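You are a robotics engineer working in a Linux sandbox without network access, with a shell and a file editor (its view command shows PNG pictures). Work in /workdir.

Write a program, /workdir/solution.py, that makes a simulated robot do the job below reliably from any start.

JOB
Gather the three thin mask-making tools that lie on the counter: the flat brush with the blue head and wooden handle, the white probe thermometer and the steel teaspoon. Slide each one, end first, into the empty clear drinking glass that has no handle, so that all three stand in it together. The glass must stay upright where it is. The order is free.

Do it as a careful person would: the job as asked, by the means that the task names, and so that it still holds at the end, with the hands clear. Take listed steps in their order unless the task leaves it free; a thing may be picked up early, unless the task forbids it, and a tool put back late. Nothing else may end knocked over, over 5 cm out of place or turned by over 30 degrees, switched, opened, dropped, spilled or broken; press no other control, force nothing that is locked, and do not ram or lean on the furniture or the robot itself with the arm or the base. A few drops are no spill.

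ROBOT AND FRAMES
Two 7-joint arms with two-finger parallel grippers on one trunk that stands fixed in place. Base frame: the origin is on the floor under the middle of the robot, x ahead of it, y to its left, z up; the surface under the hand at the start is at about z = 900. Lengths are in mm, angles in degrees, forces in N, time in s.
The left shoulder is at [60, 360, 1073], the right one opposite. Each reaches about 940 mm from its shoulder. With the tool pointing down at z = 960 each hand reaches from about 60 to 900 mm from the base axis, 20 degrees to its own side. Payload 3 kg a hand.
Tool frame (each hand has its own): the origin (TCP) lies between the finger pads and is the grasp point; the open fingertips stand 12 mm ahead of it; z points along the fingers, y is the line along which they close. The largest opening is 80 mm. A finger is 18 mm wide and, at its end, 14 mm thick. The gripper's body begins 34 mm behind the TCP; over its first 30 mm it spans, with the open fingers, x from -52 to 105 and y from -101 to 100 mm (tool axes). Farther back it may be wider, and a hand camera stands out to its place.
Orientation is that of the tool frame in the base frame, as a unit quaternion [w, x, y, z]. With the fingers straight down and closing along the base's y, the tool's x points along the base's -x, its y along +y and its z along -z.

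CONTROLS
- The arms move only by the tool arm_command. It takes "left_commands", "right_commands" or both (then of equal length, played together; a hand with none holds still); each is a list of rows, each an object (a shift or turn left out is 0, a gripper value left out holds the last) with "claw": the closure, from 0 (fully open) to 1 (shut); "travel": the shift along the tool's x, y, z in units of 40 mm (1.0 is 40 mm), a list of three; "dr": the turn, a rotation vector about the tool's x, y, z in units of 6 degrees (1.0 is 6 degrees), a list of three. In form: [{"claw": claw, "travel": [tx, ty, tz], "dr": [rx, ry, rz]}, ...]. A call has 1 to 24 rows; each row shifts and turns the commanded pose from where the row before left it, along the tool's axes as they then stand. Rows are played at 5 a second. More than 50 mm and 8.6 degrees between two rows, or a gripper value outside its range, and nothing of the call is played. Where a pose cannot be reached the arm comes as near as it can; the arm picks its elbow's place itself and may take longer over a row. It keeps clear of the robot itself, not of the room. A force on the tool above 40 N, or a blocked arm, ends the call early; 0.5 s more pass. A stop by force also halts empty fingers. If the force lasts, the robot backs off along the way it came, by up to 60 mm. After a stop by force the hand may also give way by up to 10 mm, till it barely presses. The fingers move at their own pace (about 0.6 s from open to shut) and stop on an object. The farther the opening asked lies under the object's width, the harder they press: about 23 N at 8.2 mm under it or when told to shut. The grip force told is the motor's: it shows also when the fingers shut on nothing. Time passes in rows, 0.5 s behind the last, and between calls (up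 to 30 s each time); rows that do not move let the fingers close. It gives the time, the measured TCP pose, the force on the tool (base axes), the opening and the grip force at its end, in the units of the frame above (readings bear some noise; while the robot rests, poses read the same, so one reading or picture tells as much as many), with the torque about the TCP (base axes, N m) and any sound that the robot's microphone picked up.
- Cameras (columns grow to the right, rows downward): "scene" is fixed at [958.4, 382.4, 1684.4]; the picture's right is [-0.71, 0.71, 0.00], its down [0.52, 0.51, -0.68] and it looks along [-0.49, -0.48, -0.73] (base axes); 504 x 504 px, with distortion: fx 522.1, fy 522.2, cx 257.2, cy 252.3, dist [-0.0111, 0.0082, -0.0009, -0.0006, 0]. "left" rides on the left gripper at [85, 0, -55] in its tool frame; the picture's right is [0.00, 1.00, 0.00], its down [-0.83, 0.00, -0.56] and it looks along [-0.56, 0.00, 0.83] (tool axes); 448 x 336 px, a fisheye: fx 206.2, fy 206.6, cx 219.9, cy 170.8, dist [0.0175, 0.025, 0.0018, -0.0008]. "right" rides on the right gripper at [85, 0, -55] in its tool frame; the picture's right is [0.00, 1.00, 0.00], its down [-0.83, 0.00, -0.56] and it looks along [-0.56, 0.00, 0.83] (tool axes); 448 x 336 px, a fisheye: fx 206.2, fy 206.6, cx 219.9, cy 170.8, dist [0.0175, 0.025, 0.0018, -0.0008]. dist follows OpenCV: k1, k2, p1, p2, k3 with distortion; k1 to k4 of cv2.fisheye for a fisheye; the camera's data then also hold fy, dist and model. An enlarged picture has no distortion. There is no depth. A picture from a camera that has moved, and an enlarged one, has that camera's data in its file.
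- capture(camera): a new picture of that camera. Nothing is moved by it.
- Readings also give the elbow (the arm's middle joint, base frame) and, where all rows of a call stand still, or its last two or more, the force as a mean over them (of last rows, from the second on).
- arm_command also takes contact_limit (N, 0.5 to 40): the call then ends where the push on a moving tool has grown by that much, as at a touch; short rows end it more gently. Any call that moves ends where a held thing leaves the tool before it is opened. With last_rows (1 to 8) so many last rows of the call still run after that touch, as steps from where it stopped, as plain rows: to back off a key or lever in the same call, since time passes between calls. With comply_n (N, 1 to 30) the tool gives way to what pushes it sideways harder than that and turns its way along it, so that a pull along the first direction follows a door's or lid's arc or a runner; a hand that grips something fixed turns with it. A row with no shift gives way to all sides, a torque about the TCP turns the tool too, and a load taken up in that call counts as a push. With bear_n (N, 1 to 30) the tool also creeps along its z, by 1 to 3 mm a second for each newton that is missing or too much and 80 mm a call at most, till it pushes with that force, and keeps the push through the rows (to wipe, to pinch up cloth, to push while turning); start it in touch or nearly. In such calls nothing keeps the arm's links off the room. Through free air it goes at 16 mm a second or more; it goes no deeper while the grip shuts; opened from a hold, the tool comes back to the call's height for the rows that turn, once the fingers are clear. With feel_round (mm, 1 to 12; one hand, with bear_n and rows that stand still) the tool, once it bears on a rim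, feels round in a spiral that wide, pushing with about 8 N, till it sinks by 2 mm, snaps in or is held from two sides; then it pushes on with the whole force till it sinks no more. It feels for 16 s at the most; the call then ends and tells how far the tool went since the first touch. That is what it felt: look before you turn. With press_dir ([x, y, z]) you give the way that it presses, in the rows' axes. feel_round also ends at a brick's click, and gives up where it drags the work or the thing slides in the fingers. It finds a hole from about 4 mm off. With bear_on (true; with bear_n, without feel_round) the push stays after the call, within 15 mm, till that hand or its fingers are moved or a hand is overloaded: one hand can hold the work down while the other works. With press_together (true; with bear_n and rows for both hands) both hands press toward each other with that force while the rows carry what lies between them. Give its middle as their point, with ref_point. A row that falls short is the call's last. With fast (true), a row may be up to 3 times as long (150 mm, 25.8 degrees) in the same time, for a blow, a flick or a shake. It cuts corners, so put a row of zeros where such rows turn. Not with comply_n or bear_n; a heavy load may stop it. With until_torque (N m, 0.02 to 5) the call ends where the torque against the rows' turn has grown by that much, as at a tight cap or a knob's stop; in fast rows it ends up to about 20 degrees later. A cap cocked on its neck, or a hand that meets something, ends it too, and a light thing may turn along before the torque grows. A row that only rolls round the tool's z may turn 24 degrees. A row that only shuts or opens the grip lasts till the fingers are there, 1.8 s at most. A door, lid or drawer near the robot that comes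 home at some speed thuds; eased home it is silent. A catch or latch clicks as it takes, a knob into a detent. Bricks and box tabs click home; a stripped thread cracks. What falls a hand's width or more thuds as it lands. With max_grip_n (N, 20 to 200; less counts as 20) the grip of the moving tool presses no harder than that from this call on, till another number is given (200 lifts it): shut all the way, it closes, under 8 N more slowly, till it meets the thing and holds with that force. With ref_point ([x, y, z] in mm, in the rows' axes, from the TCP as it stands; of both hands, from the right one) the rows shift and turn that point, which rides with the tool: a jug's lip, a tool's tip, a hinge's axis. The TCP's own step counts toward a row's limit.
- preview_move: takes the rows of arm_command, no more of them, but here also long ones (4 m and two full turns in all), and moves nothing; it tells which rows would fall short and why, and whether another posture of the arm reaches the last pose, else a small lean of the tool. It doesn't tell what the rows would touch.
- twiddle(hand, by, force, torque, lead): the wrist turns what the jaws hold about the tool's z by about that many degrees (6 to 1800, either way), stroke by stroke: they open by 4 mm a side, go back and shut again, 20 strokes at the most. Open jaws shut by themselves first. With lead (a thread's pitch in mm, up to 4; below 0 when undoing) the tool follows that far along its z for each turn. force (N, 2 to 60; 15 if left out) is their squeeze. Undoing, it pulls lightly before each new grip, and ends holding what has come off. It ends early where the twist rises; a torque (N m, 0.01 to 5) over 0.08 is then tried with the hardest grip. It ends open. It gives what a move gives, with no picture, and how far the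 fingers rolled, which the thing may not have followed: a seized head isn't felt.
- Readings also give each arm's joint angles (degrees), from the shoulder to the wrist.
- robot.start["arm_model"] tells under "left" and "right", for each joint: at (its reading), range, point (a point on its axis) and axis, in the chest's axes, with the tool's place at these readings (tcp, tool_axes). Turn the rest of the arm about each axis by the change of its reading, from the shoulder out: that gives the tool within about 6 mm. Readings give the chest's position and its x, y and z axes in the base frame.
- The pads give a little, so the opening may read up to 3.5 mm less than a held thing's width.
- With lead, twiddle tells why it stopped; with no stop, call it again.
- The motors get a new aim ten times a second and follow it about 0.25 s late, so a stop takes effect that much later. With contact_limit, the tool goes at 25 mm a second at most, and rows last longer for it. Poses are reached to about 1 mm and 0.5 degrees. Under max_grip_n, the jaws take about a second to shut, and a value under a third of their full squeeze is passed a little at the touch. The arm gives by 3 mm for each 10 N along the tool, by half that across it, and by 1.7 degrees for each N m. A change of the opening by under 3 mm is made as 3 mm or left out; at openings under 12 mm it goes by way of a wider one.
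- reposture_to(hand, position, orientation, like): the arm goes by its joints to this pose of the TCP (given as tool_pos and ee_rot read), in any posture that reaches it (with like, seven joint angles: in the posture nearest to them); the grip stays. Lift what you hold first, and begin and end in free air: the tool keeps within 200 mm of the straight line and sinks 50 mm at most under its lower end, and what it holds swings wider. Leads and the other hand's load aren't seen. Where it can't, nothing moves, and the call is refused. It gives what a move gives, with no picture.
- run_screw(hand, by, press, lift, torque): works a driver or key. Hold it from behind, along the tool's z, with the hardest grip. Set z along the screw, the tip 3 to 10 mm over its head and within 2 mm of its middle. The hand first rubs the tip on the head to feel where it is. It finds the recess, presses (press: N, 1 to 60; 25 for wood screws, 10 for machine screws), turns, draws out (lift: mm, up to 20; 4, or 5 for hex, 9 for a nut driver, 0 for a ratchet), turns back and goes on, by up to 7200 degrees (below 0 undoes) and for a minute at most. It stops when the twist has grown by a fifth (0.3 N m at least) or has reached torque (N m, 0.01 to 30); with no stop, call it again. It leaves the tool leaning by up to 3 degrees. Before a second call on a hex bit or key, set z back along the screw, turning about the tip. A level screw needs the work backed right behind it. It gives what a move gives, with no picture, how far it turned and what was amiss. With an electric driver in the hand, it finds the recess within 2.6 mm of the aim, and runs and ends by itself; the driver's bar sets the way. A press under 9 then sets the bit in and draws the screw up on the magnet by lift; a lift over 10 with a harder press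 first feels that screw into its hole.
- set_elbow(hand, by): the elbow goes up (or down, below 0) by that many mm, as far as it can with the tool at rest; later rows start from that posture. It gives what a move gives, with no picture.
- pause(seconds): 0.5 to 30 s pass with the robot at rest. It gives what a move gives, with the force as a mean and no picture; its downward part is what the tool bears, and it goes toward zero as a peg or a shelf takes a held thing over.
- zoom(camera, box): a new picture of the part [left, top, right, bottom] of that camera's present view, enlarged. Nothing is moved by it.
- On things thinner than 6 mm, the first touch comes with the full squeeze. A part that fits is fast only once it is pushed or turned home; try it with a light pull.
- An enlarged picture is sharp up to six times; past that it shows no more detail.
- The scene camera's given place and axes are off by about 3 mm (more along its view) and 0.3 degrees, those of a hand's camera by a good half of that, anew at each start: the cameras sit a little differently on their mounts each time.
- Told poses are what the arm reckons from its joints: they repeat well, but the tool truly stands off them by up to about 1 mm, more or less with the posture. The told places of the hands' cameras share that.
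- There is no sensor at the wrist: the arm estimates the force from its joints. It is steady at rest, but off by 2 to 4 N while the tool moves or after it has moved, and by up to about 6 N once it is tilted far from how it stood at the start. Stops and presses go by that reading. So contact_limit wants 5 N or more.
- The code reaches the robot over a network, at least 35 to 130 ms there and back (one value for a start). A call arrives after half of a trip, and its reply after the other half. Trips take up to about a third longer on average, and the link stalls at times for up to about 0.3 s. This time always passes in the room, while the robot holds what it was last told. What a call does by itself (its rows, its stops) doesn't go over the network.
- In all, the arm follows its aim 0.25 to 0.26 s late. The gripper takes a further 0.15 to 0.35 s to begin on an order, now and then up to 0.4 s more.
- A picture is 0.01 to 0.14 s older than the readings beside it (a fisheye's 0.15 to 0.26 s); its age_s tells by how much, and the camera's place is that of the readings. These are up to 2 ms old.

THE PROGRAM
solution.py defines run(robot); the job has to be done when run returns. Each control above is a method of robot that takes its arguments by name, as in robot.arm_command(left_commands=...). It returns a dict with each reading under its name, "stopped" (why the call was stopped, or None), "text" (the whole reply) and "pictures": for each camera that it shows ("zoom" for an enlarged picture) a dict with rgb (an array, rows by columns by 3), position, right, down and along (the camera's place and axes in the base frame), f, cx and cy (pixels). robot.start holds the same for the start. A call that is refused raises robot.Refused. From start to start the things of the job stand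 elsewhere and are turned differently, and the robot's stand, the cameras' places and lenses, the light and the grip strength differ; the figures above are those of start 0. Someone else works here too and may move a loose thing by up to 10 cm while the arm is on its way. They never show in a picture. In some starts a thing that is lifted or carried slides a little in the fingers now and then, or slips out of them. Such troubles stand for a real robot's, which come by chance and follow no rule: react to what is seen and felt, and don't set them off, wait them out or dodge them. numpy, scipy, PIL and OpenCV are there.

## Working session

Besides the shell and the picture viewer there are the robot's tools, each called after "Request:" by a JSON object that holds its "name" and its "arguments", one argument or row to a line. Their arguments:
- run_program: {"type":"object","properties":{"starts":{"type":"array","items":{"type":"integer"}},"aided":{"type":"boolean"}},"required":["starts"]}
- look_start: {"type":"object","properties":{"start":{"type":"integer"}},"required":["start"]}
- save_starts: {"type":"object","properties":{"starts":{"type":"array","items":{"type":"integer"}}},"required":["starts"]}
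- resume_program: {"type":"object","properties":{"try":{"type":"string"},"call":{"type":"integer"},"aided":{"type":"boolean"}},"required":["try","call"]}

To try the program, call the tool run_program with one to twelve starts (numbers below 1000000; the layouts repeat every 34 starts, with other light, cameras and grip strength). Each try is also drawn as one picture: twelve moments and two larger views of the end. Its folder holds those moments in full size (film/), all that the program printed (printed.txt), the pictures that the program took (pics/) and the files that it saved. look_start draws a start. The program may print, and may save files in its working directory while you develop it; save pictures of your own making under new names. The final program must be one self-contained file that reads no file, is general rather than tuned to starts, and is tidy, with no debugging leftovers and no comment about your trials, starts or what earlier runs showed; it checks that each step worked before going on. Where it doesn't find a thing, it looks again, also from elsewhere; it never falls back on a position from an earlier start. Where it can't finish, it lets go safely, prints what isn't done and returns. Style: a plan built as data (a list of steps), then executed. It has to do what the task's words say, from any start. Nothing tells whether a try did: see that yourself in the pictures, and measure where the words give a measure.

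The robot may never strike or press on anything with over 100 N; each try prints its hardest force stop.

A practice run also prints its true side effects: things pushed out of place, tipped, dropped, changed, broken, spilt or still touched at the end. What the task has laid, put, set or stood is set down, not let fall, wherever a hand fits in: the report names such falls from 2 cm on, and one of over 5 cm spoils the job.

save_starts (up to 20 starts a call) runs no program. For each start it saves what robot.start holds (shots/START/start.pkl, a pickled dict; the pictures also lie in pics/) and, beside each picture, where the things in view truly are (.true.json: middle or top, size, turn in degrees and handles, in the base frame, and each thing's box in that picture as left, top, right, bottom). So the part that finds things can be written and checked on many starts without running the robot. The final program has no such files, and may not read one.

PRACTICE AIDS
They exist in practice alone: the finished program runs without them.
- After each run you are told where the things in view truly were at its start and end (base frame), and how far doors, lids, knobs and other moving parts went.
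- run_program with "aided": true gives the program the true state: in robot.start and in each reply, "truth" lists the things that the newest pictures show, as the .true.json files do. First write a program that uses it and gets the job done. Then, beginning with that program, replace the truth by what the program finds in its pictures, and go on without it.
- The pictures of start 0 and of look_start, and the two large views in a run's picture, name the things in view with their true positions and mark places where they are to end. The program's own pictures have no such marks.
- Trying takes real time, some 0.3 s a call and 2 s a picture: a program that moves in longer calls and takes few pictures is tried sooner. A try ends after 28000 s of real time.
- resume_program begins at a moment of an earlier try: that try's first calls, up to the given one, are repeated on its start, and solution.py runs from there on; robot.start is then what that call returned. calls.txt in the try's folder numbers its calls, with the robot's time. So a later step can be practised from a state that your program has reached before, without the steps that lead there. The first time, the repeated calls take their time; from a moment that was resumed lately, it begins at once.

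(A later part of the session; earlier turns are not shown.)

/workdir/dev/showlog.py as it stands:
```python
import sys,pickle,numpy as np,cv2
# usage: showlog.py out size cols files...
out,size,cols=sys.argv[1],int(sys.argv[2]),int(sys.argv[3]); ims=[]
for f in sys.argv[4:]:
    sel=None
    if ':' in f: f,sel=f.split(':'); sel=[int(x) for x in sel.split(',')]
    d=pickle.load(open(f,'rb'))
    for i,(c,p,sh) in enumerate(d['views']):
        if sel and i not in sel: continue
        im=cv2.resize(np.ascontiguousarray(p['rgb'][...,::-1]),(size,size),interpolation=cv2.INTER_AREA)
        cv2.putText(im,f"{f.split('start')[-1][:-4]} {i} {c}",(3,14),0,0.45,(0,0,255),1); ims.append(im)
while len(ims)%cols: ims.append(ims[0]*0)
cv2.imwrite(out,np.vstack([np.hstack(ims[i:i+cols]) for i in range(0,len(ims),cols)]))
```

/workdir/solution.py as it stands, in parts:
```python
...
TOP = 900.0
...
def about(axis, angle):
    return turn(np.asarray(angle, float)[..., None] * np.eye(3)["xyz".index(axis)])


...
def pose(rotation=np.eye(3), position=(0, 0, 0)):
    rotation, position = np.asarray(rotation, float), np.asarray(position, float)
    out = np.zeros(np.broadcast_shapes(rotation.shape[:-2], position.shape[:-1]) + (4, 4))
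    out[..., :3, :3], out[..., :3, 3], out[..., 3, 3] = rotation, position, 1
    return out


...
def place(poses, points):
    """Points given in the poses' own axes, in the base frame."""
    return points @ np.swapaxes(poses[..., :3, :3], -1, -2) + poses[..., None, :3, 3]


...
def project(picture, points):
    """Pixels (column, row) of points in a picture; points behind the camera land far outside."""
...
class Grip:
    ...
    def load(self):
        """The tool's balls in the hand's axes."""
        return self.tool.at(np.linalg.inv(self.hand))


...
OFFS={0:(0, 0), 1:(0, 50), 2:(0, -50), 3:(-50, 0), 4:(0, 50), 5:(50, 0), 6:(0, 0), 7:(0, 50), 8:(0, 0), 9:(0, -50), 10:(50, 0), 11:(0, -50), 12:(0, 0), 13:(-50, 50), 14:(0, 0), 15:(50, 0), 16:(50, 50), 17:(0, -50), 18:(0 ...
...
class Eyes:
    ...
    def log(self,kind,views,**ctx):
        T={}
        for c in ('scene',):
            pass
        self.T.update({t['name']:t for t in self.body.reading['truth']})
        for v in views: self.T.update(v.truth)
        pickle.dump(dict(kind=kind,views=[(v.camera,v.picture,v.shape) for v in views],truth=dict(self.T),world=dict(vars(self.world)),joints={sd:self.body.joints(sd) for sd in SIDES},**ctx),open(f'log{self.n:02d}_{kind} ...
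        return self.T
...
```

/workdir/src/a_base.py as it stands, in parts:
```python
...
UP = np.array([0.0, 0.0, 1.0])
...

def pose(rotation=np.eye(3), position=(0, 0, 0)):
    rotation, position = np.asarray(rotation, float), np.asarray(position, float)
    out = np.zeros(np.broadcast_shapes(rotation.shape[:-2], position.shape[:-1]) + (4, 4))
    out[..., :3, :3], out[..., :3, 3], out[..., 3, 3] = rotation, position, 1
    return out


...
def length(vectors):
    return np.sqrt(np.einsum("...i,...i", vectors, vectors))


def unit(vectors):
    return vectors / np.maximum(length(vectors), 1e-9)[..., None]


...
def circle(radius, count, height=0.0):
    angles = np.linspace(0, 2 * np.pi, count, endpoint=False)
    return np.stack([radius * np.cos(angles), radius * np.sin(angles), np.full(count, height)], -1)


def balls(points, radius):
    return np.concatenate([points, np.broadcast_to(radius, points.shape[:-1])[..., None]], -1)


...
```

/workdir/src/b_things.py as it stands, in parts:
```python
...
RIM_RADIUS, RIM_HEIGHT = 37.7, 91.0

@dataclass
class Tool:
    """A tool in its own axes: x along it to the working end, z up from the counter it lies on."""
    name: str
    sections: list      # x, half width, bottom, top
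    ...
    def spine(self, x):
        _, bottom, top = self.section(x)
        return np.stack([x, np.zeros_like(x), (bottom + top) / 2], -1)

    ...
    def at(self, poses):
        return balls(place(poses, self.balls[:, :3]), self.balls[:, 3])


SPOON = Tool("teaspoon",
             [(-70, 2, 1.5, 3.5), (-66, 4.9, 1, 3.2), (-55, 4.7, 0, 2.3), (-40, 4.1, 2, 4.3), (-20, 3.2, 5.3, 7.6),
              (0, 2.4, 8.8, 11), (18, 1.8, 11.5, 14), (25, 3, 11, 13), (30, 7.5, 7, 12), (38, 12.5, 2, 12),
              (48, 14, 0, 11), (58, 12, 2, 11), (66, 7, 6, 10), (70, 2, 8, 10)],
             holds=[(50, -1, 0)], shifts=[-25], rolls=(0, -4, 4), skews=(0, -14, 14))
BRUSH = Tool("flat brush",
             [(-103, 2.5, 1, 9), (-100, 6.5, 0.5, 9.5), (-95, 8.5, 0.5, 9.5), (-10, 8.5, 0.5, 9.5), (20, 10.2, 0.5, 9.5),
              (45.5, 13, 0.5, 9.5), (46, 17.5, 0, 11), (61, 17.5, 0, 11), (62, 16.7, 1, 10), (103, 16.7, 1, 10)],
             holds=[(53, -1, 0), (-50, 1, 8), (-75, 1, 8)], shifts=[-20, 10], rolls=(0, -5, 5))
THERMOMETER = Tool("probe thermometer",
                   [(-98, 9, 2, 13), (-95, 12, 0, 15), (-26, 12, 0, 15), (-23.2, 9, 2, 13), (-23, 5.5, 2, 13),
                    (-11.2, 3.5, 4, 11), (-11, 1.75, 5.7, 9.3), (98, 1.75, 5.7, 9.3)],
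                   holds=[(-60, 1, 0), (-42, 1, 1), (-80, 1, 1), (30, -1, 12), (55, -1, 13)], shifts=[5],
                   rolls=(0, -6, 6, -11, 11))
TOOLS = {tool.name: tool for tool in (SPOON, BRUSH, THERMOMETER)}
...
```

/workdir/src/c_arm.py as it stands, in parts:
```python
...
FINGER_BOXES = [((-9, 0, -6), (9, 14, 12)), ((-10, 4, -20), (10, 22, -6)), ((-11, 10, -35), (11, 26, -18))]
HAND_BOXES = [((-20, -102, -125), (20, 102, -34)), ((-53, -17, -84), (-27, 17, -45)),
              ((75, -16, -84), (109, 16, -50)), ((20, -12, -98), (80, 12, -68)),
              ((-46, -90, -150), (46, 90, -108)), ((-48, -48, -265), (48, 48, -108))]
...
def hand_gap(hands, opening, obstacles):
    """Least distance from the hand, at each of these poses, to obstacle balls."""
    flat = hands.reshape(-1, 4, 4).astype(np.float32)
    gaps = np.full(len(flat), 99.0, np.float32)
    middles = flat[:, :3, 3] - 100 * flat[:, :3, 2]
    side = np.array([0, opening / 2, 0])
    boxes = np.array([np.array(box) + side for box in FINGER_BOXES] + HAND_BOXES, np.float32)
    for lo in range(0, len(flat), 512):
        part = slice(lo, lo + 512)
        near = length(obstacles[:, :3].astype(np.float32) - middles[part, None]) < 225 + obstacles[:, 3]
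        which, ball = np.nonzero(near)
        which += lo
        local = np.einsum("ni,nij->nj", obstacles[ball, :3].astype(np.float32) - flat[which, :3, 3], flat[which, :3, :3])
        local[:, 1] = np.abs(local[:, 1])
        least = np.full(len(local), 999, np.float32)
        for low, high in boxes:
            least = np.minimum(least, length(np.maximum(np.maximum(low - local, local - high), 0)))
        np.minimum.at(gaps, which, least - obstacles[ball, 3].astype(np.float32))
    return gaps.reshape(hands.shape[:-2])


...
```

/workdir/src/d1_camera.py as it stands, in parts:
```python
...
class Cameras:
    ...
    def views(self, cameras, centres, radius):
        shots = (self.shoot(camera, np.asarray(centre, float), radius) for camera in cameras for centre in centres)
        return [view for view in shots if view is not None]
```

```bash
cd /workdir; cat > dev/t4.py <<'E'
import sys,glob; sys.path.insert(0,'/workdir')
from solution import *
# colour statistics at true places
S={}
for f in sorted(glob.glob('/workdir/runs/0[01][39]_start*/log*_survey.pkl')+glob.glob('/workdir/runs/0[01][39]_start*/log*_hover.pkl')):
    d=pickle.load(open(f,'rb')); s=int(f.split('start')[1].split('/')[0]); dx,dy=OFFS[s]
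    T=d['truth']
    def P(n): return pose(about('z',T[n]['yaw']),[*T[n]['centre'][:2],TOP]) if T[n]['centre'][2]<912 else pose(np.eye(3),[0,0,5000])
    pts={'wood':place(P('flat brush'),np.array([[x,0,9] for x in (-60,-20,20)])),'blue':place(P('flat brush'),np.array([[53,0,10],[80,0,10]])),
     'red':place(P('probe thermometer'),np.array([[-18,0,10]])),'white':place(P('probe thermometer'),np.array([[-85,0,15],[-33,0,15]])),'disp':place(P('probe thermometer'),np.array([[-57,0,15]])),
     'bowl':place(P('teaspoon'),np.array([[40,0,6],[50,6,6],[50,-6,6],[60,0,6]])),'handle':place(P('teaspoon'),np.array([[-50,0,2],[-20,0,7]])),
     'yellow':np.array([[981+dx,-172+dy,975.]]),'lid':np.array([[855+dx-40,250+dy,912.]]),'floor':np.array([[490+dx,y,900.] for y in (-300,300)]),'stove':np.array([[950+dx,-380+dy,975.]]),'counter':np.array([[600+dx,y,900.] for y in (-480,520)])}
    for c,p,sh in d['views']:
        rgb=cv2.GaussianBlur(p['rgb'].astype(np.float32),(0,0),0.8); L=np.log(rgb+10); light=L.mean(-1); ch=L[...,[0,2]]-L[...,[1]]
        m=(light>np.percentile(light,60))&(np.abs(ch).max(-1)<0.2); wb=np.median(ch[m],0); white=np.median(light[m])
        S.setdefault('wb',[]).append([*wb,white])
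        for k,q in pts.items():
            for u,v in project(p,q):
                if 3<u<rgb.shape[1]-3 and 3<v<rgb.shape[0]-3:
                    u,v=int(round(u)),int(round(v)); S.setdefault(k,[]).append([*(ch[v,u]-wb),light[v,u]-white])
for k,v in S.items():
    v=np.array(v); print(f'{k:8s}',len(v),'  |  '.join(' '.join(f'{x:5.2f}' for x in np.percentile(v[:,i],[5,20,50,80,95])) for i in range(3)))
E
python3 dev/t4.py; python3 dev/showlog.py dev/v.png 330 6 runs/013_start28/log00_survey.pkl runs/013_start13/log00_survey.pkl  runs/013_start8/log0[2-3]*.pkl runs/013_start10/log0[2-3]*.pkl runs/013_start11/log0[2-3]*.pkl
```

```text
wb       273 -0.01  0.00  0.02  0.03  0.05  |  -0.08 -0.06 -0.04  0.00  0.03  |   5.07  5.19  5.29  5.39  5.47
wood     407  0.11  0.20  0.22  0.24  0.25  |  -0.41 -0.39 -0.36 -0.30 -0.14  |  -0.72 -0.54 -0.45 -0.38 -0.22
blue     276 -0.26 -0.22 -0.18 -0.16 -0.07  |   0.19  0.32  0.36  0.39  0.43  |  -1.14 -0.97 -0.79 -0.66 -0.52
red      147 -0.00  0.13  0.35  0.80  0.93  |  -0.13 -0.08 -0.04 -0.01  0.00  |  -0.94 -0.82 -0.52 -0.23  0.02
white    296 -0.04 -0.01 -0.00  0.00  0.01  |  -0.05 -0.04 -0.03 -0.01  0.01  |  -0.28 -0.03  0.04  0.12  0.20
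disp     151 -0.10 -0.09 -0.08 -0.04  0.00  |  -0.13 -0.10 -0.08 -0.05 -0.02  |  -0.90 -0.60 -0.35 -0.16  0.03
floor    206  0.01  0.04  0.07  0.08  0.11  |  -0.19 -0.17 -0.15 -0.12 -0.04  |  -1.28 -1.05 -0.88 -0.78 -0.54
counter  142 -0.01 -0.00  0.00  0.01  0.01  |  -0.02 -0.01 -0.00  0.00  0.01  |  -0.26 -0.04 -0.01  0.02  0.14
bowl     513 -0.01  0.00  0.01  0.03  0.04  |  -0.14 -0.11 -0.07 -0.03 -0.00  |  -1.03 -0.74 -0.54 -0.31 -0.01
handle   237 -0.01  0.00  0.01  0.02  0.03  |  -0.12 -0.09 -0.05 -0.01  0.00  |  -0.79 -0.58 -0.40 -0.18 -0.03
yellow   101 -0.01  0.01  0.02  0.02  0.03  |  -0.44 -0.41 -0.39 -0.35 -0.06  |  -0.36 -0.21 -0.15 -0.06  0.04
stove    78 -2.38 -2.21 -1.83 -0.00  0.01  |  -0.06 -0.04  0.31  0.33  0.34  |  -1.52 -1.35 -1.12 -0.59 -0.16
lid      134 -0.04 -0.03 -0.01 -0.00  0.02  |  -0.04 -0.03 -0.01 -0.00  0.02  |  -1.57 -1.47 -1.37 -1.17 -0.55
```

View /workdir/dev/v.png

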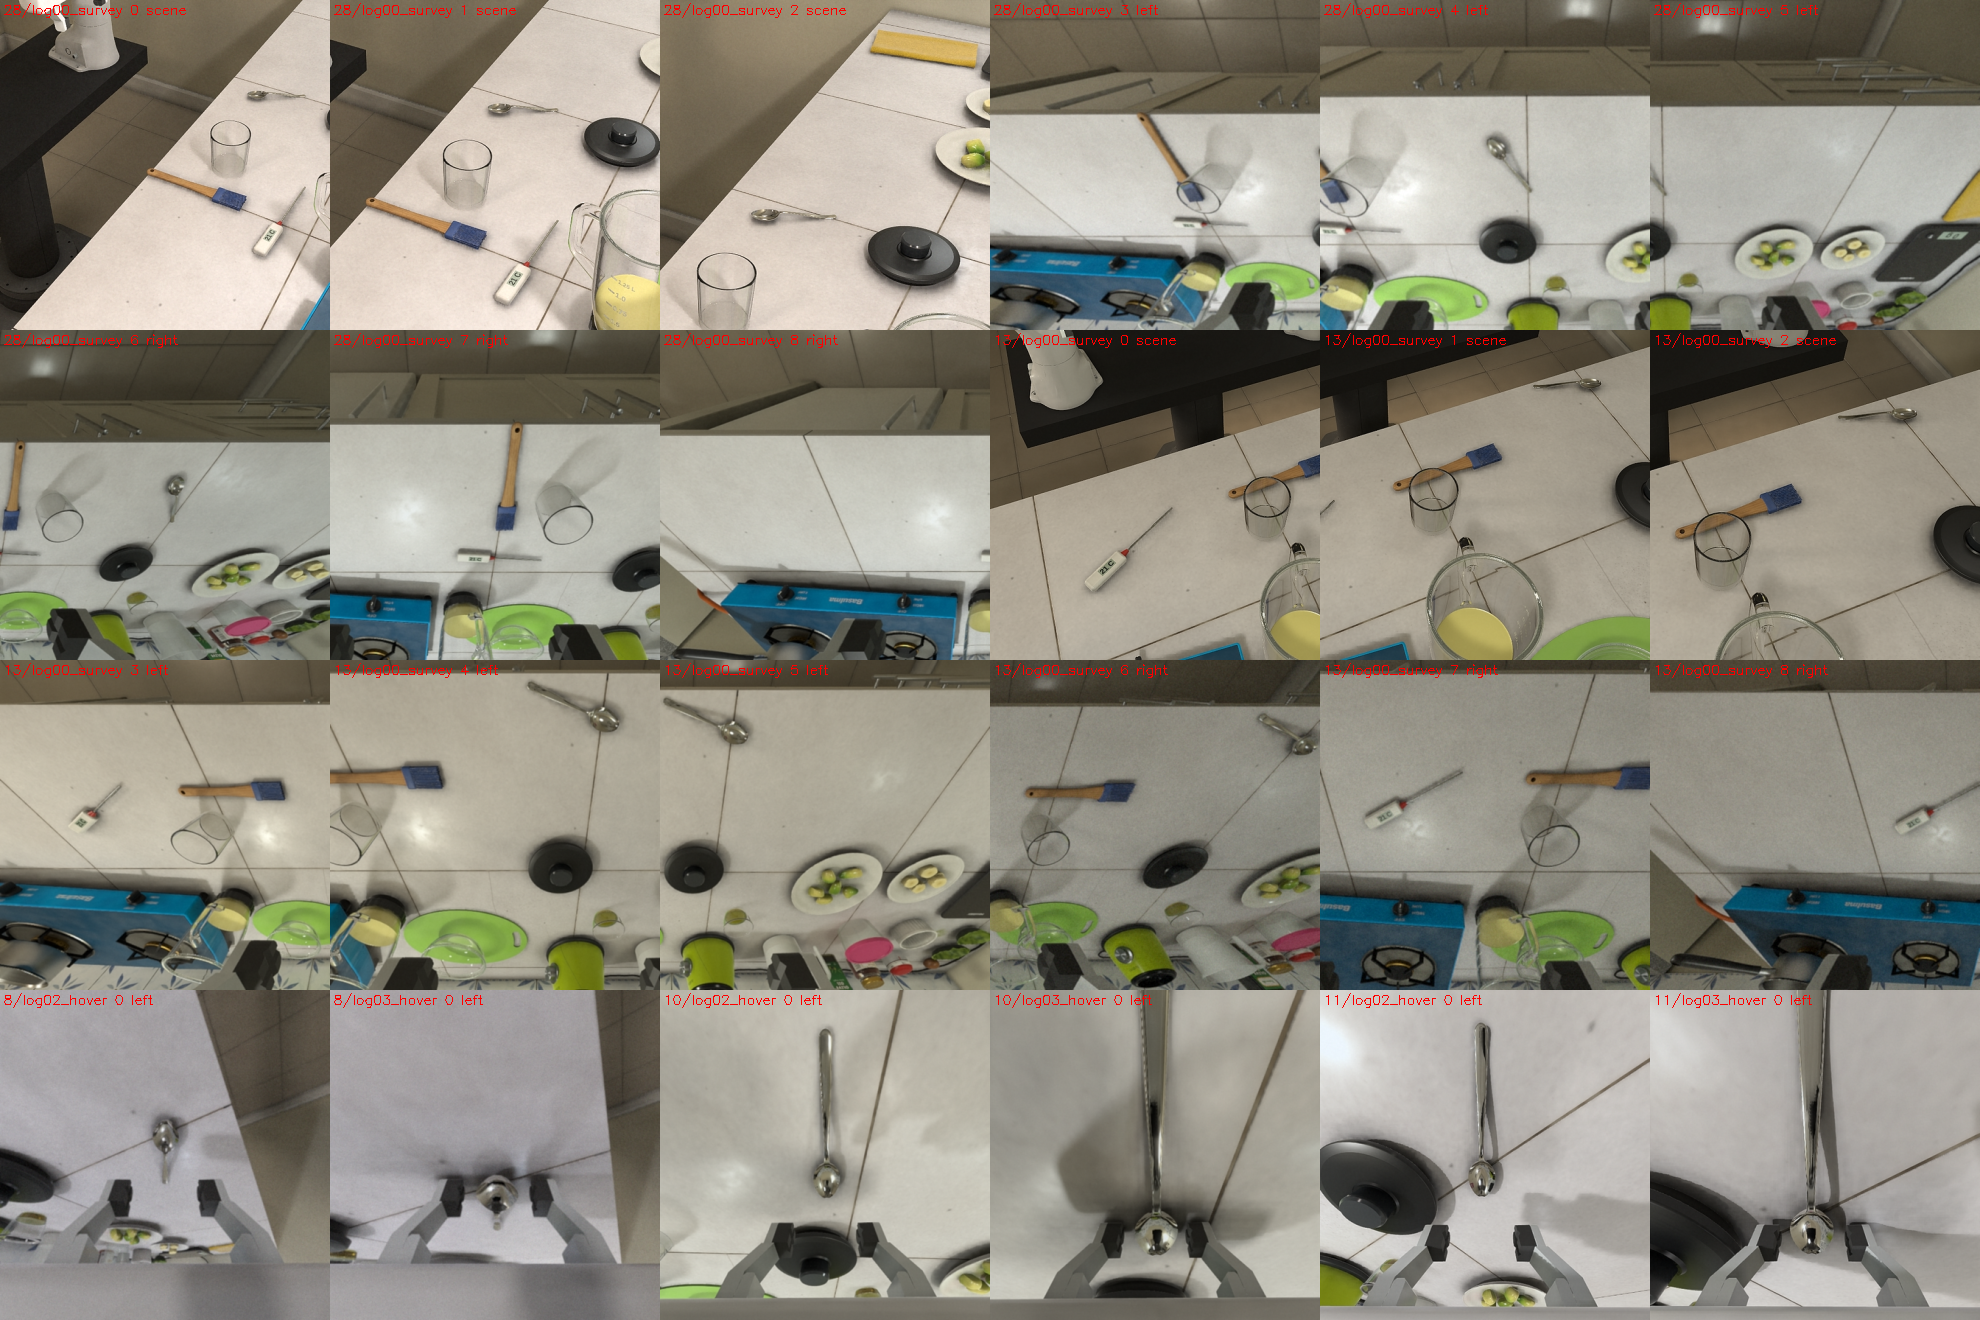

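```bash
cd /workdir; cat > src/d2_view.py <<'E'

# ---------------------------------------------------------------- what a picture shows

EDGE_BINS = 8
COLOURS = {     # ranges of log(red / green), log(blue / green) and log brightness, all against the counter's
    "wood": ((0.13, 0.40), (-0.60, -0.23), (-1.5, 0.2)),
    "blue": ((-0.42, -0.07), (0.17, 0.70), (-1.8, 0.0)),
    "red": ((0.33, 2.00), (-0.25, 0.10), (-1.8, 0.2)),
    "yellow": ((-0.06, 0.09), (-0.60, -0.25), (-0.7, 0.3)),
    "display": ((-0.20, -0.04), (-0.20, -0.02), (-1.6, 0.2)),
    "steel": ((-0.06, 0.07), (-0.22, 0.04), (-1.6, -0.3)),
    "black": ((-0.10, 0.10), (-0.12, 0.12), (-4.0, -0.95)),
    "pale": ((-0.05, 0.06), (-0.10, 0.06), (-0.55, 1.0))}


def blurred(image, sigma):
    return cv2.GaussianBlur(image, (0, 0), sigma)


def robot_depth(picture, shape, stride):
    """How far off the robot is along the ray of every few pixels; infinite where it is not in the way."""
    rows, columns = (np.arange(stride / 2, size + stride / 2, stride) for size in picture["rgb"].shape[:2])
    x, y = np.meshgrid((columns - picture["cx"]) / picture["f"], (rows - picture["cy"]) / picture["f"])
    rays = unit(np.stack([x, y, np.ones_like(x)], -1) @ np.array([picture["right"], picture["down"], picture["along"]]))
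    depth = np.full(x.shape, np.inf)
    for hand, opening, links in shape.values():
        eye, local = (picture["position"] - hand[:3, 3]) @ hand[:3, :3], rays @ hand[:3, :3] + 1e-9
        fingers = [(np.array(box) + [0, opening / 2, 0]) * [1, sign, 1] for box in FINGER_BOXES for sign in (1, -1)]
        for box in fingers + HAND_BOXES:
            first, second = ((np.array(corner) - eye) / local for corner in box)
            enters, leaves = np.minimum(first, second).max(-1), np.maximum(first, second).min(-1)
            depth = np.where((0 < enters) & (enters < leaves), np.minimum(depth, enters), depth)
        for *centre, radius in links:
            offset = np.array(centre) - picture["position"]
            along = rays @ offset
            depth = np.where((along > 0) & (offset @ offset - along ** 2 < radius ** 2), np.minimum(depth, along), depth)
    return depth


class View:
    """An enlarged picture, worked up into edges and colours that a figure can be held against."""
    STRIDE = 4

    def __init__(self, camera, picture, robot_shape, target):
        self.camera = camera
        self.picture = dict(picture, position=np.array(picture["position"], float))
        self.scale = picture["f"] / length(target - self.picture["position"])    # pixels to the mm
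        self.hidden_beyond = robot_depth(self.picture, robot_shape, self.STRIDE)
        logs = np.log(blurred(picture["rgb"].astype(np.float32), 0.8) + 10)
        self.tones = np.dstack([logs[..., [0, 2]] - logs[..., [1]], logs.mean(-1)])
        bright = self.tones[..., 2] >= np.percentile(self.tones[..., 2], 60)
        grey = bright & (np.abs(self.tones[..., :2]).max(-1) < 0.2)
        self.tones -= np.median(self.tones[grey if grey.any() else bright], axis=0)
        self.edge_gaps = self.find_edges(blurred(logs, 0.6))
        self.maps = {}

    @staticmethod
    def find_edges(logs):
        """For faint and for plain edges, and for each direction: how many pixels off the nearest one is."""
        dx, dy = (cv2.Sobel(logs, cv2.CV_32F, *order) / 8 for order in ((1, 0), (0, 1)))
        channel = np.hypot(dx, dy).argmax(-1)[..., None]
        dx, dy = (np.take_along_axis(part, channel, -1)[..., 0] for part in (dx, dy))
        direction = np.arctan2(dx, -dy) / np.pi * EDGE_BINS
        faint = float(np.clip(4 * np.percentile(np.hypot(dx, dy), 35), 0.008, 0.02))
        gaps = []
        for level in (faint, 0.035):
            edges = cv2.Canny((4000 * dx).astype(np.int16), (4000 * dy).astype(np.int16), 2800 * level, 5600 * level, L2gradient=True) > 0
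            offs = (np.abs((direction - i + EDGE_BINS / 2) % EDGE_BINS - EDGE_BINS / 2) for i in range(EDGE_BINS))
            gaps.append([cv2.distanceTransform((~(edges & (off < 1))).astype(np.uint8), cv2.DIST_L2, 3) for off in offs])
        return np.minimum(np.array(gaps), 999)

    def edges(self, tolerance):
        """For each direction: how much nearer to an edge each pixel is than those round it."""
        if tolerance not in self.maps:
            reach = max(2.0, tolerance * self.scale)
            near = np.clip(1 - self.edge_gaps / reach, 0, 1).mean(0)
            size = (int(8 * reach) | 1,) * 2
            self.maps[tolerance] = np.array([layer - 0.8 * cv2.blur(layer, size) for layer in near])
        return self.maps[tolerance]

    def colour(self, name, tolerance=0):
        """How much of this colour there is at each pixel."""
        if (name, tolerance) not in self.maps:
            low, high = np.array(COLOURS[name], np.float32).T
            inside = np.minimum(self.tones - low, high - self.tones) / np.float32([0.05, 0.07, 0.2])
            amount = np.clip(inside + 0.5, 0, 1).prod(-1)
            self.maps[name, tolerance] = blurred(amount, max(0.5, tolerance * self.scale / 3))
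        return self.maps[name, tolerance]

    def locate(self, points):
        """The rows and columns of points, and whether the picture shows them."""
        return self.index(project(self.picture, points), length(points - self.picture["position"]))

    def index(self, pixels, distance):
        height, width = self.tones.shape[:2]
        inside = np.clip(pixels, 0, np.float32([width - 1, height - 1]))
        columns, rows = np.moveaxis(np.rint(inside).astype(np.int32), -1, 0)
        shown = (inside == pixels).all(-1) & (distance < self.hidden_beyond[rows // self.STRIDE, columns // self.STRIDE] + 3)
        return rows, columns, shown

    def match(self, figure, poses, tolerance):
        """How well the figure at these poses agrees with the picture, and how much of it is shown."""
        eye = self.picture["position"]
        nodes = place(poses, figure.nodes(np.einsum("ni,nij->nj", eye - poses[:, :3, 3], poses[:, :3, :3])))
        pixels, distance = project(self.picture, nodes), length(nodes - eye)
        first, second = figure.links
        span = pixels[:, second] - pixels[:, first]
        rows, columns, shown = self.index(pixels[:, first] + span / 2, distance[:, first])
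        direction = np.rint(np.arctan2(span[..., 1], span[..., 0]) / np.pi * EDGE_BINS).astype(np.int32) % EDGE_BINS
        weights = figure.weights * np.minimum(length(span) * distance[:, first] / self.picture["f"], figure.lengths)
        weights = shown * weights / (0.8 * weights.sum(1, keepdims=True) + 0.2 * figure.weights @ figure.lengths)
        weights *= 1 - sum(share for _, _, share in figure.patches)
        agreement, coverage = (weights * self.edges(tolerance)[direction, rows, columns]).sum(1), weights.sum(1)
        for colour, points, share in figure.patches:
            rows, columns, shown = self.locate(place(poses, points))
            agreement += share * (shown * self.colour(colour, tolerance)[rows, columns]).mean(1)
            coverage += share * shown.mean(1)
        return agreement, coverage
E
cat > src/d3_figure.py <<'E'

# ---------------------------------------------------------------- what the things look like

def resampled(line, step):
    """Rows at even steps along a line; its first two columns give the length."""
    line = np.asarray(line, float)
    run = np.append(0, np.cumsum(length(np.diff(line[:, :3], axis=0))))
    marks = np.linspace(0, run[-1], max(2, int(run[-1] / step) + 1))
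    return np.stack([np.interp(marks, run, column) for column in line.T], -1)


def ring(radius, height, count=36):
    points = circle(radius, count, height)
    return np.concatenate([points, points[:1]])


def patch(xs, ys, z):
    return np.array(list(product(xs, ys, [z])), float)


class Figure:
    """A body along an axis, with lines drawn on it and patches of colour.

    The body's sections have middles and two half axes each; roundness 1 makes them ellipses, 0 rectangles.
    Lines come with their weights, and patches as a colour, points and their share in the whole match.
    """

    def __init__(self, axis, middles, half_axes, roundness, weights, lines=(), patches=()):
        self.axis, self.middles, self.half_axes, self.roundness = np.array(axis, float), middles, half_axes, roundness
        self.drawn = np.concatenate([line for line, _ in lines] + [np.zeros((0, 3))])
        self.patches = patches
        runs = [np.broadcast_to(weights, len(middles))] * 2 + [np.full(len(line), weight) for line, weight in lines]
        ends = np.cumsum([len(run) for run in runs]) - 1
        first = np.setdiff1d(np.arange(ends[-1]), ends)
        self.links, self.weights = (first, first + 1), np.concatenate(runs)[first]
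        face_on = self.nodes(1e4 * unit(np.cross(self.axis, half_axes[0, len(middles) // 2]))[None])[0]
        self.lengths = length(face_on[first + 1] - face_on[first])

    def nodes(self, eyes):
        """The outline as seen from these places, then the drawn lines."""
        across = np.cross(self.axis, eyes)
        reach = np.einsum("ni,aki->nak", unit(across), self.half_axes)
        size = (np.abs(reach) ** (1 + self.roundness)).sum(1, keepdims=True) ** (1 / (1 + self.roundness)) + 1e-6
        offsets = np.einsum("nak,aki->nki", np.sign(reach) * (np.abs(reach) / size) ** self.roundness, self.half_axes)
        drawn = np.broadcast_to(self.drawn, (len(eyes),) + self.drawn.shape)
        return np.concatenate([self.middles + offsets, self.middles - offsets, drawn], 1)


def tool_figure(tool, stress, lines, patches):
    """The outline of a tool counts by stress, a table of x and weight."""
    x, width, bottom, top = tool.sections.T
    profile = np.stack([x, width, (top - bottom) / 2, (top + bottom) / 2], -1)
    caps = profile[[0, -1]] * [1, 0, 0, 1]
    x, width, thickness, height = resampled([caps[0], *profile, caps[1]], 5.5).T
    half_axes = np.array([np.outer(width, [0, 1, 0]), np.outer(thickness, UP)])
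    return Figure((1, 0, 0), np.stack([x, 0 * x, height], -1), half_axes, 0.55, np.interp(x, *zip(*stress)),
                  [(resampled(line, 5.5), weight) for line, weight in lines], patches)


def vessel_figure(foot, mouth, weight, lines, patches=()):
    """An upright round vessel; foot and mouth are a radius and a height each."""
    radii, heights = np.linspace(foot, mouth, 10).T
    half_axes = np.array([np.outer(radii, axis) for axis in np.eye(3)[:2]])
    return Figure(UP, np.outer(heights, UP), half_axes, 1, weight, lines, patches)


FIGURES = {
    SPOON.name: tool_figure(SPOON, [(20, 1), (30, 1.6)], [], [
        ("steel", np.concatenate([patch((36, 60), (-5, 5), 7), patch((44, 52), (-9, -3, 3, 9), 7)]), 0.2),
        ("steel", SPOON.spine(np.linspace(-60, 15, 8)), 0.1)]),
    BRUSH.name: tool_figure(BRUSH, [(0, 1)], [([(46, -13, 7), (46, 13, 7)], 1.5)], [
        ("blue", patch((51, 65, 80, 97), (-12, 0, 12), 6), 0.25),
        ("wood", np.concatenate([patch(np.linspace(-85, 40, 10), (-4, 4), 5), patch([-100], [0], 5)]), 0.25)]),
    THERMOMETER.name: tool_figure(THERMOMETER, [(0, 1)], [([(-23, -6, 9), (-23, 6, 9)], 1.5)], [
        ("red", patch((-20, -17, -14), (-1.5, 1.5), 8), 0.22),
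        ("pale", patch((-91, -80, -36, -29), (-6, 6), 11), 0.08),
        ("display", patch((-68, -57, -46), (-3, 3), 15), 0.05)])}
GLASS_FIGURE = vessel_figure((34.5, 4), (38.8, 90), 0.35, [(ring(RIM_RADIUS, RIM_HEIGHT), 1)])


def agreement(views, figure, poses, tolerance):
    """How well the figure at each pose agrees with all views, and how much of it they show, in whole views."""
    total = np.zeros((2, len(poses)))
    for view, first in product(views, range(0, len(poses), 1000)):
        total[:, first:first + 1000] += view.match(figure, poses[first:first + 1000], tolerance)
    return total


def support(views, figure, poses, tolerance):
    """Evidence for each pose: what is shown and agrees counts for it, what is shown and does not, against."""
    agreed, shown = agreement(views, figure, poses, tolerance)
    return agreed - 0.15 * shown


def quality(views, figure, at, tolerance=4):
    """From 0 to 1: how well the views bear out one pose."""
    agreed, shown = agreement(views, figure, at[None], tolerance)[:, 0]
    return agreed / max(shown, 0.6)


def climb(score, start, spread, tolerances):
    """The parameters near start that score best, found with ever smaller tolerances."""
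    draws = np.random.default_rng(0)
    best, scatter = np.array(start, float), np.diag(np.square(spread, dtype=float))
    for tolerance in tolerances:
        tries = np.vstack([best, draws.multivariate_normal(best, scatter, 40 * len(best))])
        elite = tries[np.argsort(-score(tries, tolerance))[:4 * len(best)]]
        best, scatter = elite[:len(best)].mean(0), 0.3 * scatter + 0.9 * np.cov(elite.T)
    return best


def peaks(values, places, count, apart):
    """The places with the highest values, no two nearer than apart."""
    values, found = values.astype(float), []
    while len(found) < count and values.max() > -np.inf:
        found.append(places[values.argmax()])
        values[length(places - found[-1]) < apart] = -np.inf
    return found
E
cat > dev/vis.py <<'E'
import sys,glob,pickle,time
src=''.join(open('/workdir/src/'+f).read() for f in sorted(__import__('os').listdir('/workdir/src')) if f.endswith('.py'))+open('/workdir/dev/truthlib.py').read()
exec(compile(src,'sol','exec'))
def load(f,target=None):
    d=pickle.load(open(f,'rb')); vs=[]
    for c,p,sh,*rest in d['views']:
        if rest: tg=rest[0]
        else:
            pos,al=np.array(p['position']),np.array(p['along'])
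            if d['kind']=='survey': tg=pos+al*(TOP-pos[2])/min(al[2],-0.3)
            elif d['kind']=='glass': tg=d['world']['glass']+60*UP
            elif d['kind']=='hover': tg=d['world']['lying'][d['tool']][:3,3]
            else: tg=(d['hand']@np.linalg.inv(d['grip'][2]))[:3,3]
        vs.append(View(c,p,sh,tg))
    d['V']=vs; d['s']=int(f.split('start')[1].split('/')[0])%34; return d
def tpose(t): return pose(about('z',t['yaw']),[*t['centre'][:2],TOP])
def draw(v,items,size=None,mask=True,label=''):
    im=np.ascontiguousarray(v.picture['rgb'][...,::-1]).copy()
    if mask:
        m=cv2.resize(np.isfinite(v.hidden_beyond).astype(np.uint8),im.shape[1::-1],interpolation=0)
        cs,_=cv2.findContours(m,cv2.RETR_LIST,cv2.CHAIN_APPROX_SIMPLE); cv2.drawContours(im,cs,-1,(255,0,255),1)
    for fig,P,col in items:
        eye=(v.picture['position']-P[:3,3])@P[:3,:3]; px=project(v.picture,place(P,fig.nodes(eye[None])[0]))
        for a,b in zip(*fig.links):
            if np.abs(px[[a,b]]).max()<2000: cv2.line(im,tuple(int(x*16) for x in px[a]),tuple(int(x*16) for x in px[b]),col,1,cv2.LINE_AA,4)
    if size: im=cv2.resize(im,(size,size),interpolation=cv2.INTER_AREA)
    cv2.putText(im,label,(3,14),0,0.45,(0,0,255),1)
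    return im
def sheet(ims,cols,out='/workdir/dev/v.png'):
    ims=list(ims)
    while len(ims)%cols: ims.append(ims[0]*0)
    cv2.imwrite(out,np.vstack([np.hstack(ims[i:i+cols]) for i in range(0,len(ims),cols)]))
def edgeim(v,size):
    e=(v.edge_gaps==0).any(1); im=np.zeros(e.shape[1:]+(3,),np.uint8); im[e[0]]=(0,160,0); im[e[1]]=255
    for c,col in (('wood',(0,60,120)),('blue',(160,0,0)),('red',(0,0,255)),('steel',(70,70,70)),('yellow',(0,110,110))): im=np.maximum(im,(v.colour(c)[...,None]*col).astype(np.uint8))
    return cv2.resize(im,(size,size),interpolation=cv2.INTER_AREA)
E
cat > dev/t5.py <<'E'
from vis import *
ims=[]
for f,i in [('013_start28/log00_survey',1),('013_start28/log00_survey',4),('013_start13/log00_survey',7),('013_start8/log02_hover',0),('013_start10/log02_hover',0),('009_start0/log13_hover',0),('009_start0/log09_hover',0),('009_start0/log15_held',1)]:
    t0=time.time(); d=load(f'/workdir/runs/{f}.pkl'); v=d['V'][i]; T=d['truth']
    items=[(FIGURES[n],tpose(T[n]),(0,255,255)) for n in TOOLS]+[(GLASS_FIGURE,tpose(T['tumbler']),(0,0,255))]
    print(f,round((time.time()-t0)/len(d['V']),2),[np.round(v.match(fig,P[None],4),2).ravel() for fig,P,_ in items])
    ims+=[draw(v,items,448),edgeim(v,448)]
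sheet(ims,4)
E
cd dev; python3 t5.py
```

```text
013_start28/log00_survey 0.14 [array([0.39, 0.99]), array([0.53, 0.99]), array([0.42, 0.97]), array([0.39, 0.96])]
013_start28/log00_survey 0.13 [array([0.47, 0.99]), array([0.25, 0.46]), array([0.44, 0.89]), array([0.45, 0.83])]
013_start13/log00_survey 0.12 [array([0., 0.]), array([0.73, 0.94]), array([0.58, 1.  ]), array([0.57, 0.98])]
013_start8/log02_hover 0.12 [array([0.33, 0.94]), array([0., 0.]), array([0., 0.]), array([0., 0.])]
013_start10/log02_hover 0.11 [array([0.58, 0.99]), array([0., 0.]), array([0., 0.]), array([0.01, 0.01])]
009_start0/log13_hover 0.11 [array([0., 0.]), array([0., 0.]), array([0.66, 0.95]), array([0., 0.])]
009_start0/log09_hover 0.11 [array([-0.  ,  0.04]), array([0.73, 1.  ]), array([0., 0.]), array([0., 0.])]
009_start0/log15_held 0.14 [array([0.19, 0.98]), array([-0.  ,  0.99]), array([0.09, 0.98]), array([0.53, 0.95])]
```

View /workdir/dev/v.png

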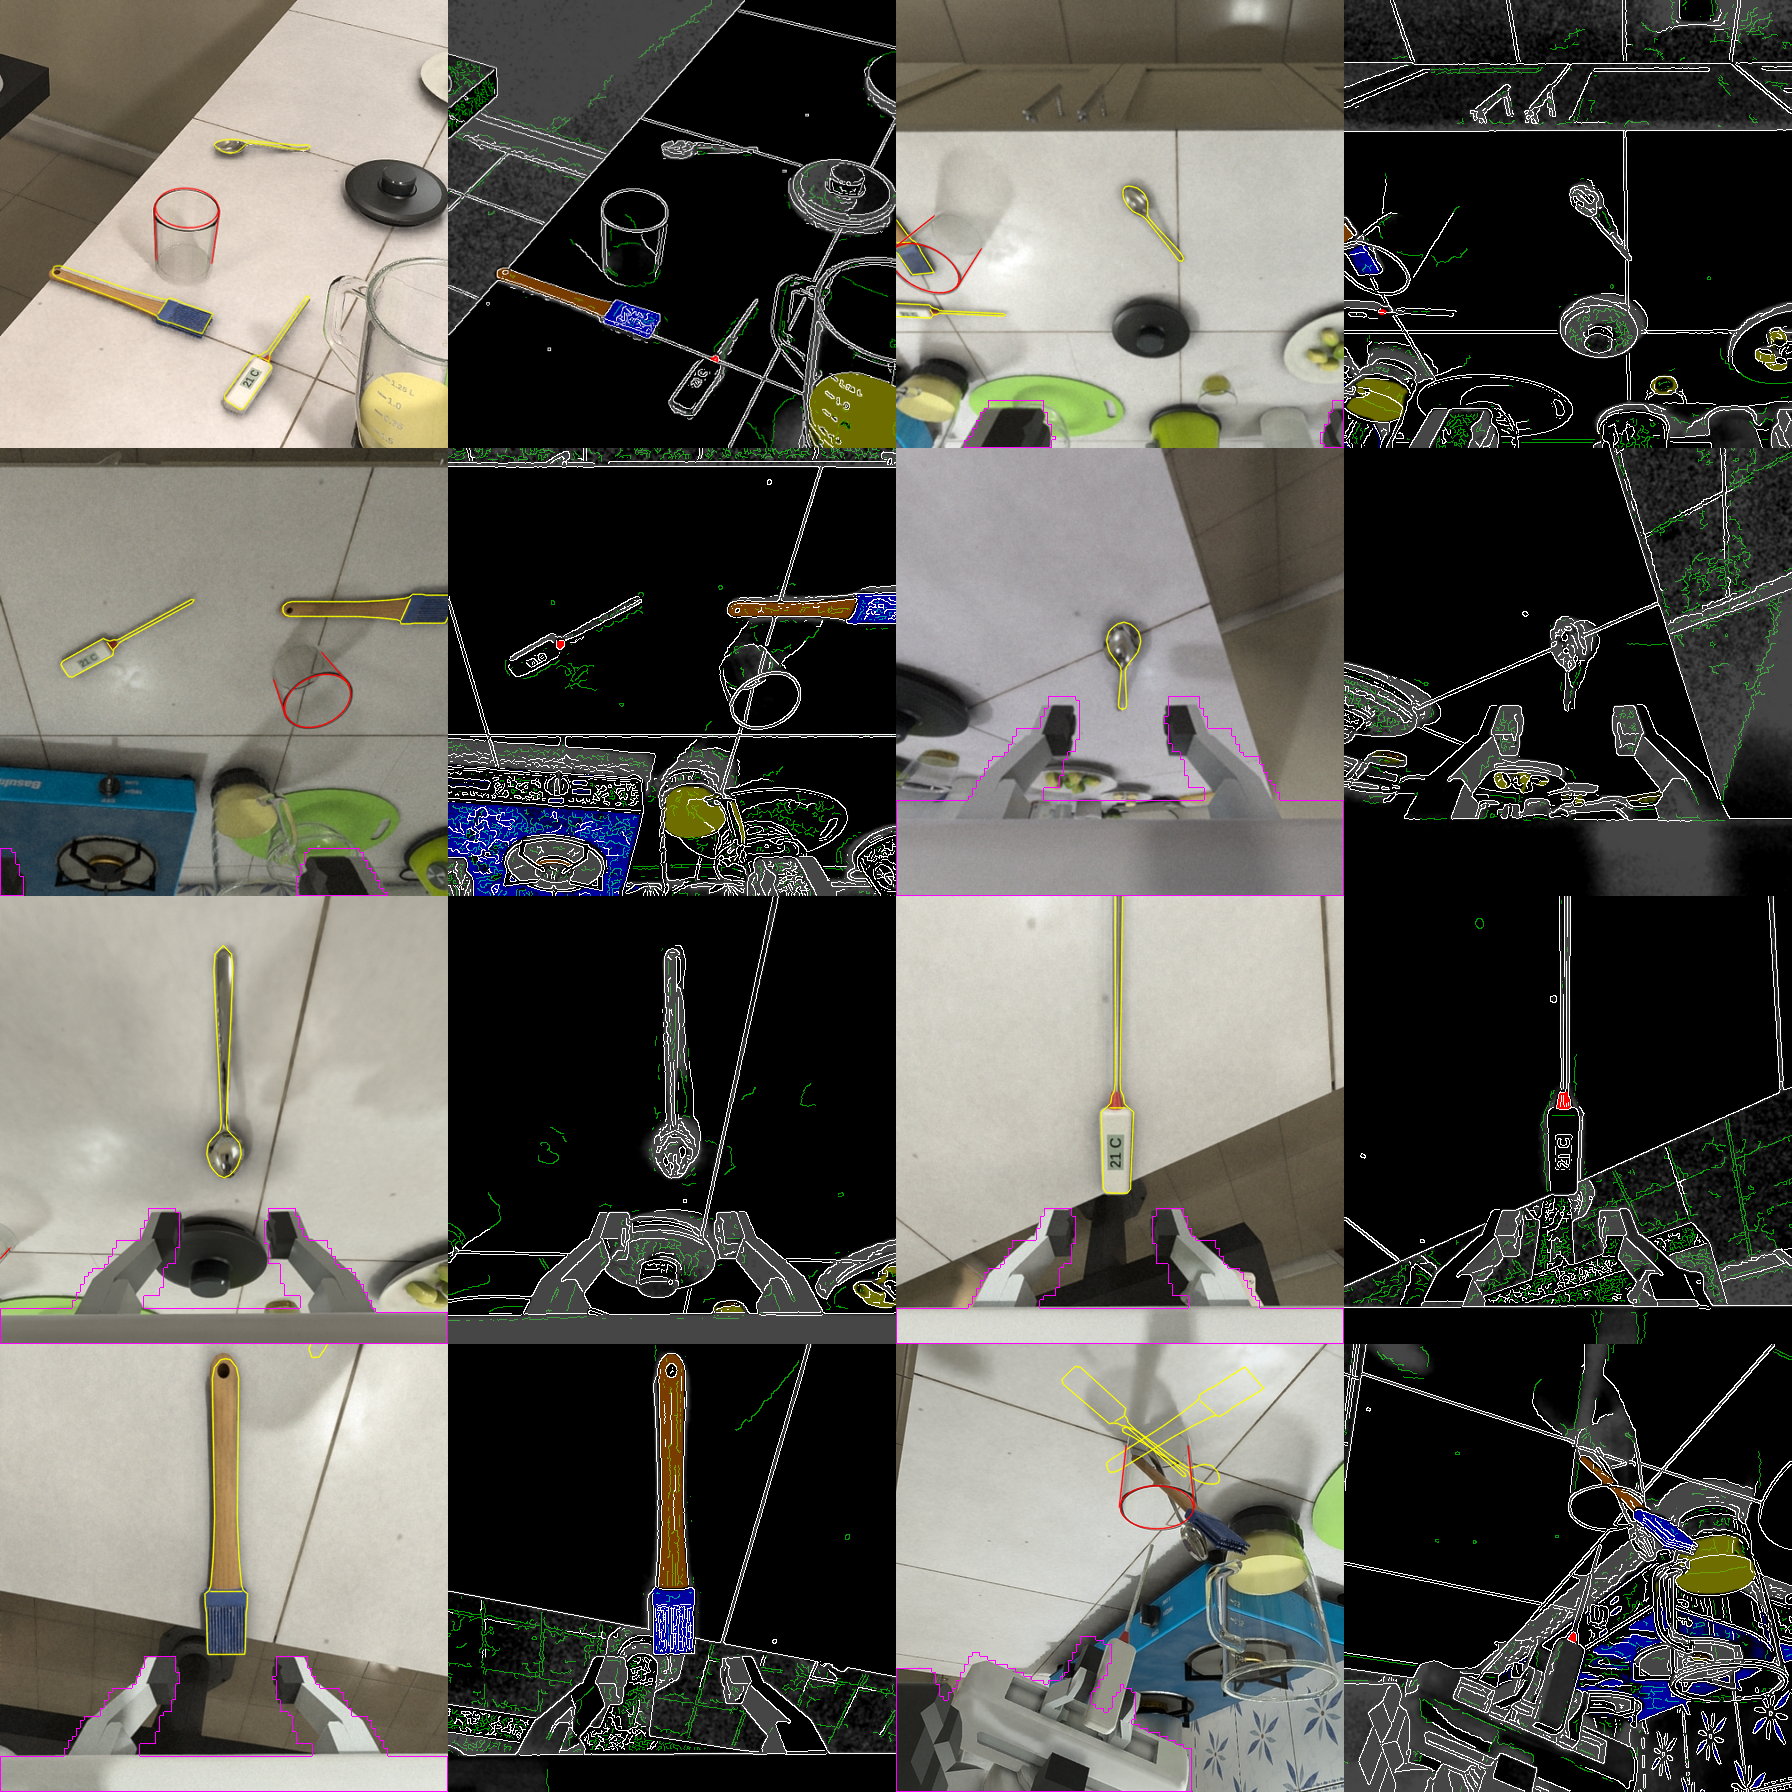

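```bash
cd /workdir; python3 - <<'E'
p='/workdir/src/d2_view.py'; s=open(p).read()
a=s.index('    def colour(self'); b=s.index('    def locate')
s=s[:a]+'''    def amount(self, colour):
        """How much of this colour there is at each pixel."""
        low, high = np.array(COLOURS[colour], np.float32).T
        inside = np.minimum(self.tones - low, high - self.tones) / np.float32([0.05, 0.07, 0.2])
        return np.clip(inside + 0.5, 0, 1).prod(-1)

    def spots(self, colour, tolerance):
        """How much more of this colour there is at each pixel than round it."""
        if (colour, tolerance) not in self.maps:
            amount = self.amount(colour)
            round_it = cv2.blur(amount, (int(COLOURS[colour][3] * self.scale) | 1,) * 2)
            self.maps[colour, tolerance] = blurred(amount, max(0.5, tolerance * self.scale / 3)) - round_it
        return self.maps[colour, tolerance]

'''.replace("np.array(COLOURS[colour], np.float32)","np.array(COLOURS[colour][:3], np.float32)")+s[b:]
s=s.replace("self.colour(colour, tolerance)","self.spots(colour, tolerance)")
a=s.index('COLOURS = {'); b=s.index('def blurred')
s=s[:a]+'''# Ranges of log(red / green), log(blue / green) and log brightness against the counter's,
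# and the width of the surroundings from which a spot of the colour stands out.
COLOURS = {"wood": ((0.13, 0.40), (-0.60, -0.23), (-1.5, 0.2), 150),
           "blue": ((-0.42, -0.07), (0.17, 0.70), (-1.8, 0.0), 120),
           "red": ((0.33, 2.00), (-0.25, 0.10), (-1.8, 0.2), 40),
           "yellow": ((-0.06, 0.09), (-0.60, -0.25), (-0.7, 0.3), 300),
           "display": ((-0.20, -0.04), (-0.20, -0.02), (-1.6, 0.2), 60),
           "steel": ((-0.06, 0.07), (-0.22, 0.04), (-1.6, -0.3), 70),
           "black": ((-0.10, 0.10), (-0.12, 0.12), (-4.0, -0.85), 300),
           "pale": ((-0.05, 0.06), (-0.10, 0.06), (-0.55, 1.0), 60),
           "counter": ((-0.06, 0.07), (-0.11, 0.07), (-0.85, 1.0), 0)}


'''+s[b:]
open(p,'w').write(s)
p='/workdir/src/d3_figure.py'; s=open(p).read()
s=s.replace('''        ("pale", patch((-91, -80, -36, -29), (-6, 6), 11), 0.08),
''','')
s=s.replace('''[(ring(RIM_RADIUS, RIM_HEIGHT), 1)])
''','''[(ring(RIM_RADIUS, RIM_HEIGHT), 1)])
JUG_FIGURE = vessel_figure((52, 45), (62, 218), 0.6, [(ring(62, 219), 1)],
                           [("yellow", circle(30, 8, 70), 0.3), ("black", circle(35, 8, 18), 0.1)])
HANDLE_FIGURE = vessel_figure((52, 45), (62, 218), 0, [(resampled(JUG_HANDLE + [0, y, 0], 8), 1) for y in (-7, 7)])
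LID_FIGURE = vessel_figure((17, 25), (17, 44), 0.3, [(ring(67, 10), 1)],
                           [("black", np.concatenate([circle(52, 12, 14), circle(25, 6, 20)]), 0.5)])
''')
open(p,'w').write(s)
p='/workdir/src/b_things.py'; s=open(p).read()
s=s.replace('''

@dataclass
class World''','''JUG_HANDLE = np.array([(62, 0, 200), (82, 0, 200), (100, 0, 195), (100, 0, 175), (100, 0, 155), (100, 0, 135),
                       (95, 0, 115), (78, 0, 100), (58, 0, 92)], float)
JUG_BALLS = np.concatenate([balls(np.outer((25, 60, 95, 130, 165), UP), 61.0), balls(circle(61, 28, 217), 7.0),
                            balls(circle(50, 18, 198), 13.0), balls(JUG_HANDLE, 13.0)])
LID_BALLS = np.concatenate([balls(circle(56, 20, 8), 13.0), balls(circle(36, 10, 10), 14.0), [(0, 0, 26, 24)]])


@dataclass
class World''')
open(p,'w').write(s)
E
sed -i 's/v.colour(c)/v.amount(c)/' dev/vis.py
cat > dev/t5.py <<'E'
from vis import *
ims=[]
for f,i in [('013_start28/log00_survey',1),('013_start28/log00_survey',3),('013_start13/log00_survey',7),('013_start13/log00_survey',1),('013_start11/log02_hover',0),('009_start5/log00_survey',1),('009_start0/log15_held',1),('009_start5/log13_held',1)]:
    d=load(f'/workdir/runs/{f}.pkl'); v=d['V'][i]; dx,dy=OFFS[d['s']]
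    J=pose(about('z',165),[981+dx,-172+dy,TOP])
    items=[(JUG_FIGURE,J,(0,0,255)),(HANDLE_FIGURE,J,(0,0,255)),(LID_FIGURE,pose(np.eye(3),[855+dx,250+dy,TOP]),(0,0,255))]
    print(f,[np.round(v.match(fig,P[None],4),2).ravel() for fig,P,_ in items])
    ims+=[draw(v,items,500)]
sheet(ims,4)
E
cd dev; python3 t5.py
```

```text
013_start28/log00_survey [array([0.27, 0.65]), array([0.04, 0.97]), array([0.38, 0.98])]
013_start28/log00_survey [array([0.33, 0.75]), array([0.12, 0.98]), array([0.04, 0.13])]
013_start13/log00_survey [array([0.38, 0.71]), array([0.14, 0.95]), array([0., 0.])]
013_start13/log00_survey [array([0.28, 0.73]), array([0.15, 0.94]), array([0.19, 0.42])]
013_start11/log02_hover [array([0., 0.]), array([0., 0.]), array([0.46, 1.  ])]
009_start5/log00_survey [array([0.29, 0.66]), array([0.18, 0.97]), array([0.38, 0.77])]
009_start0/log15_held [array([0.5 , 0.97]), array([0.24, 0.95]), array([0., 0.])]
009_start5/log13_held [array([0.57, 0.97]), array([0.36, 0.97]), array([0.12, 0.48])]
```

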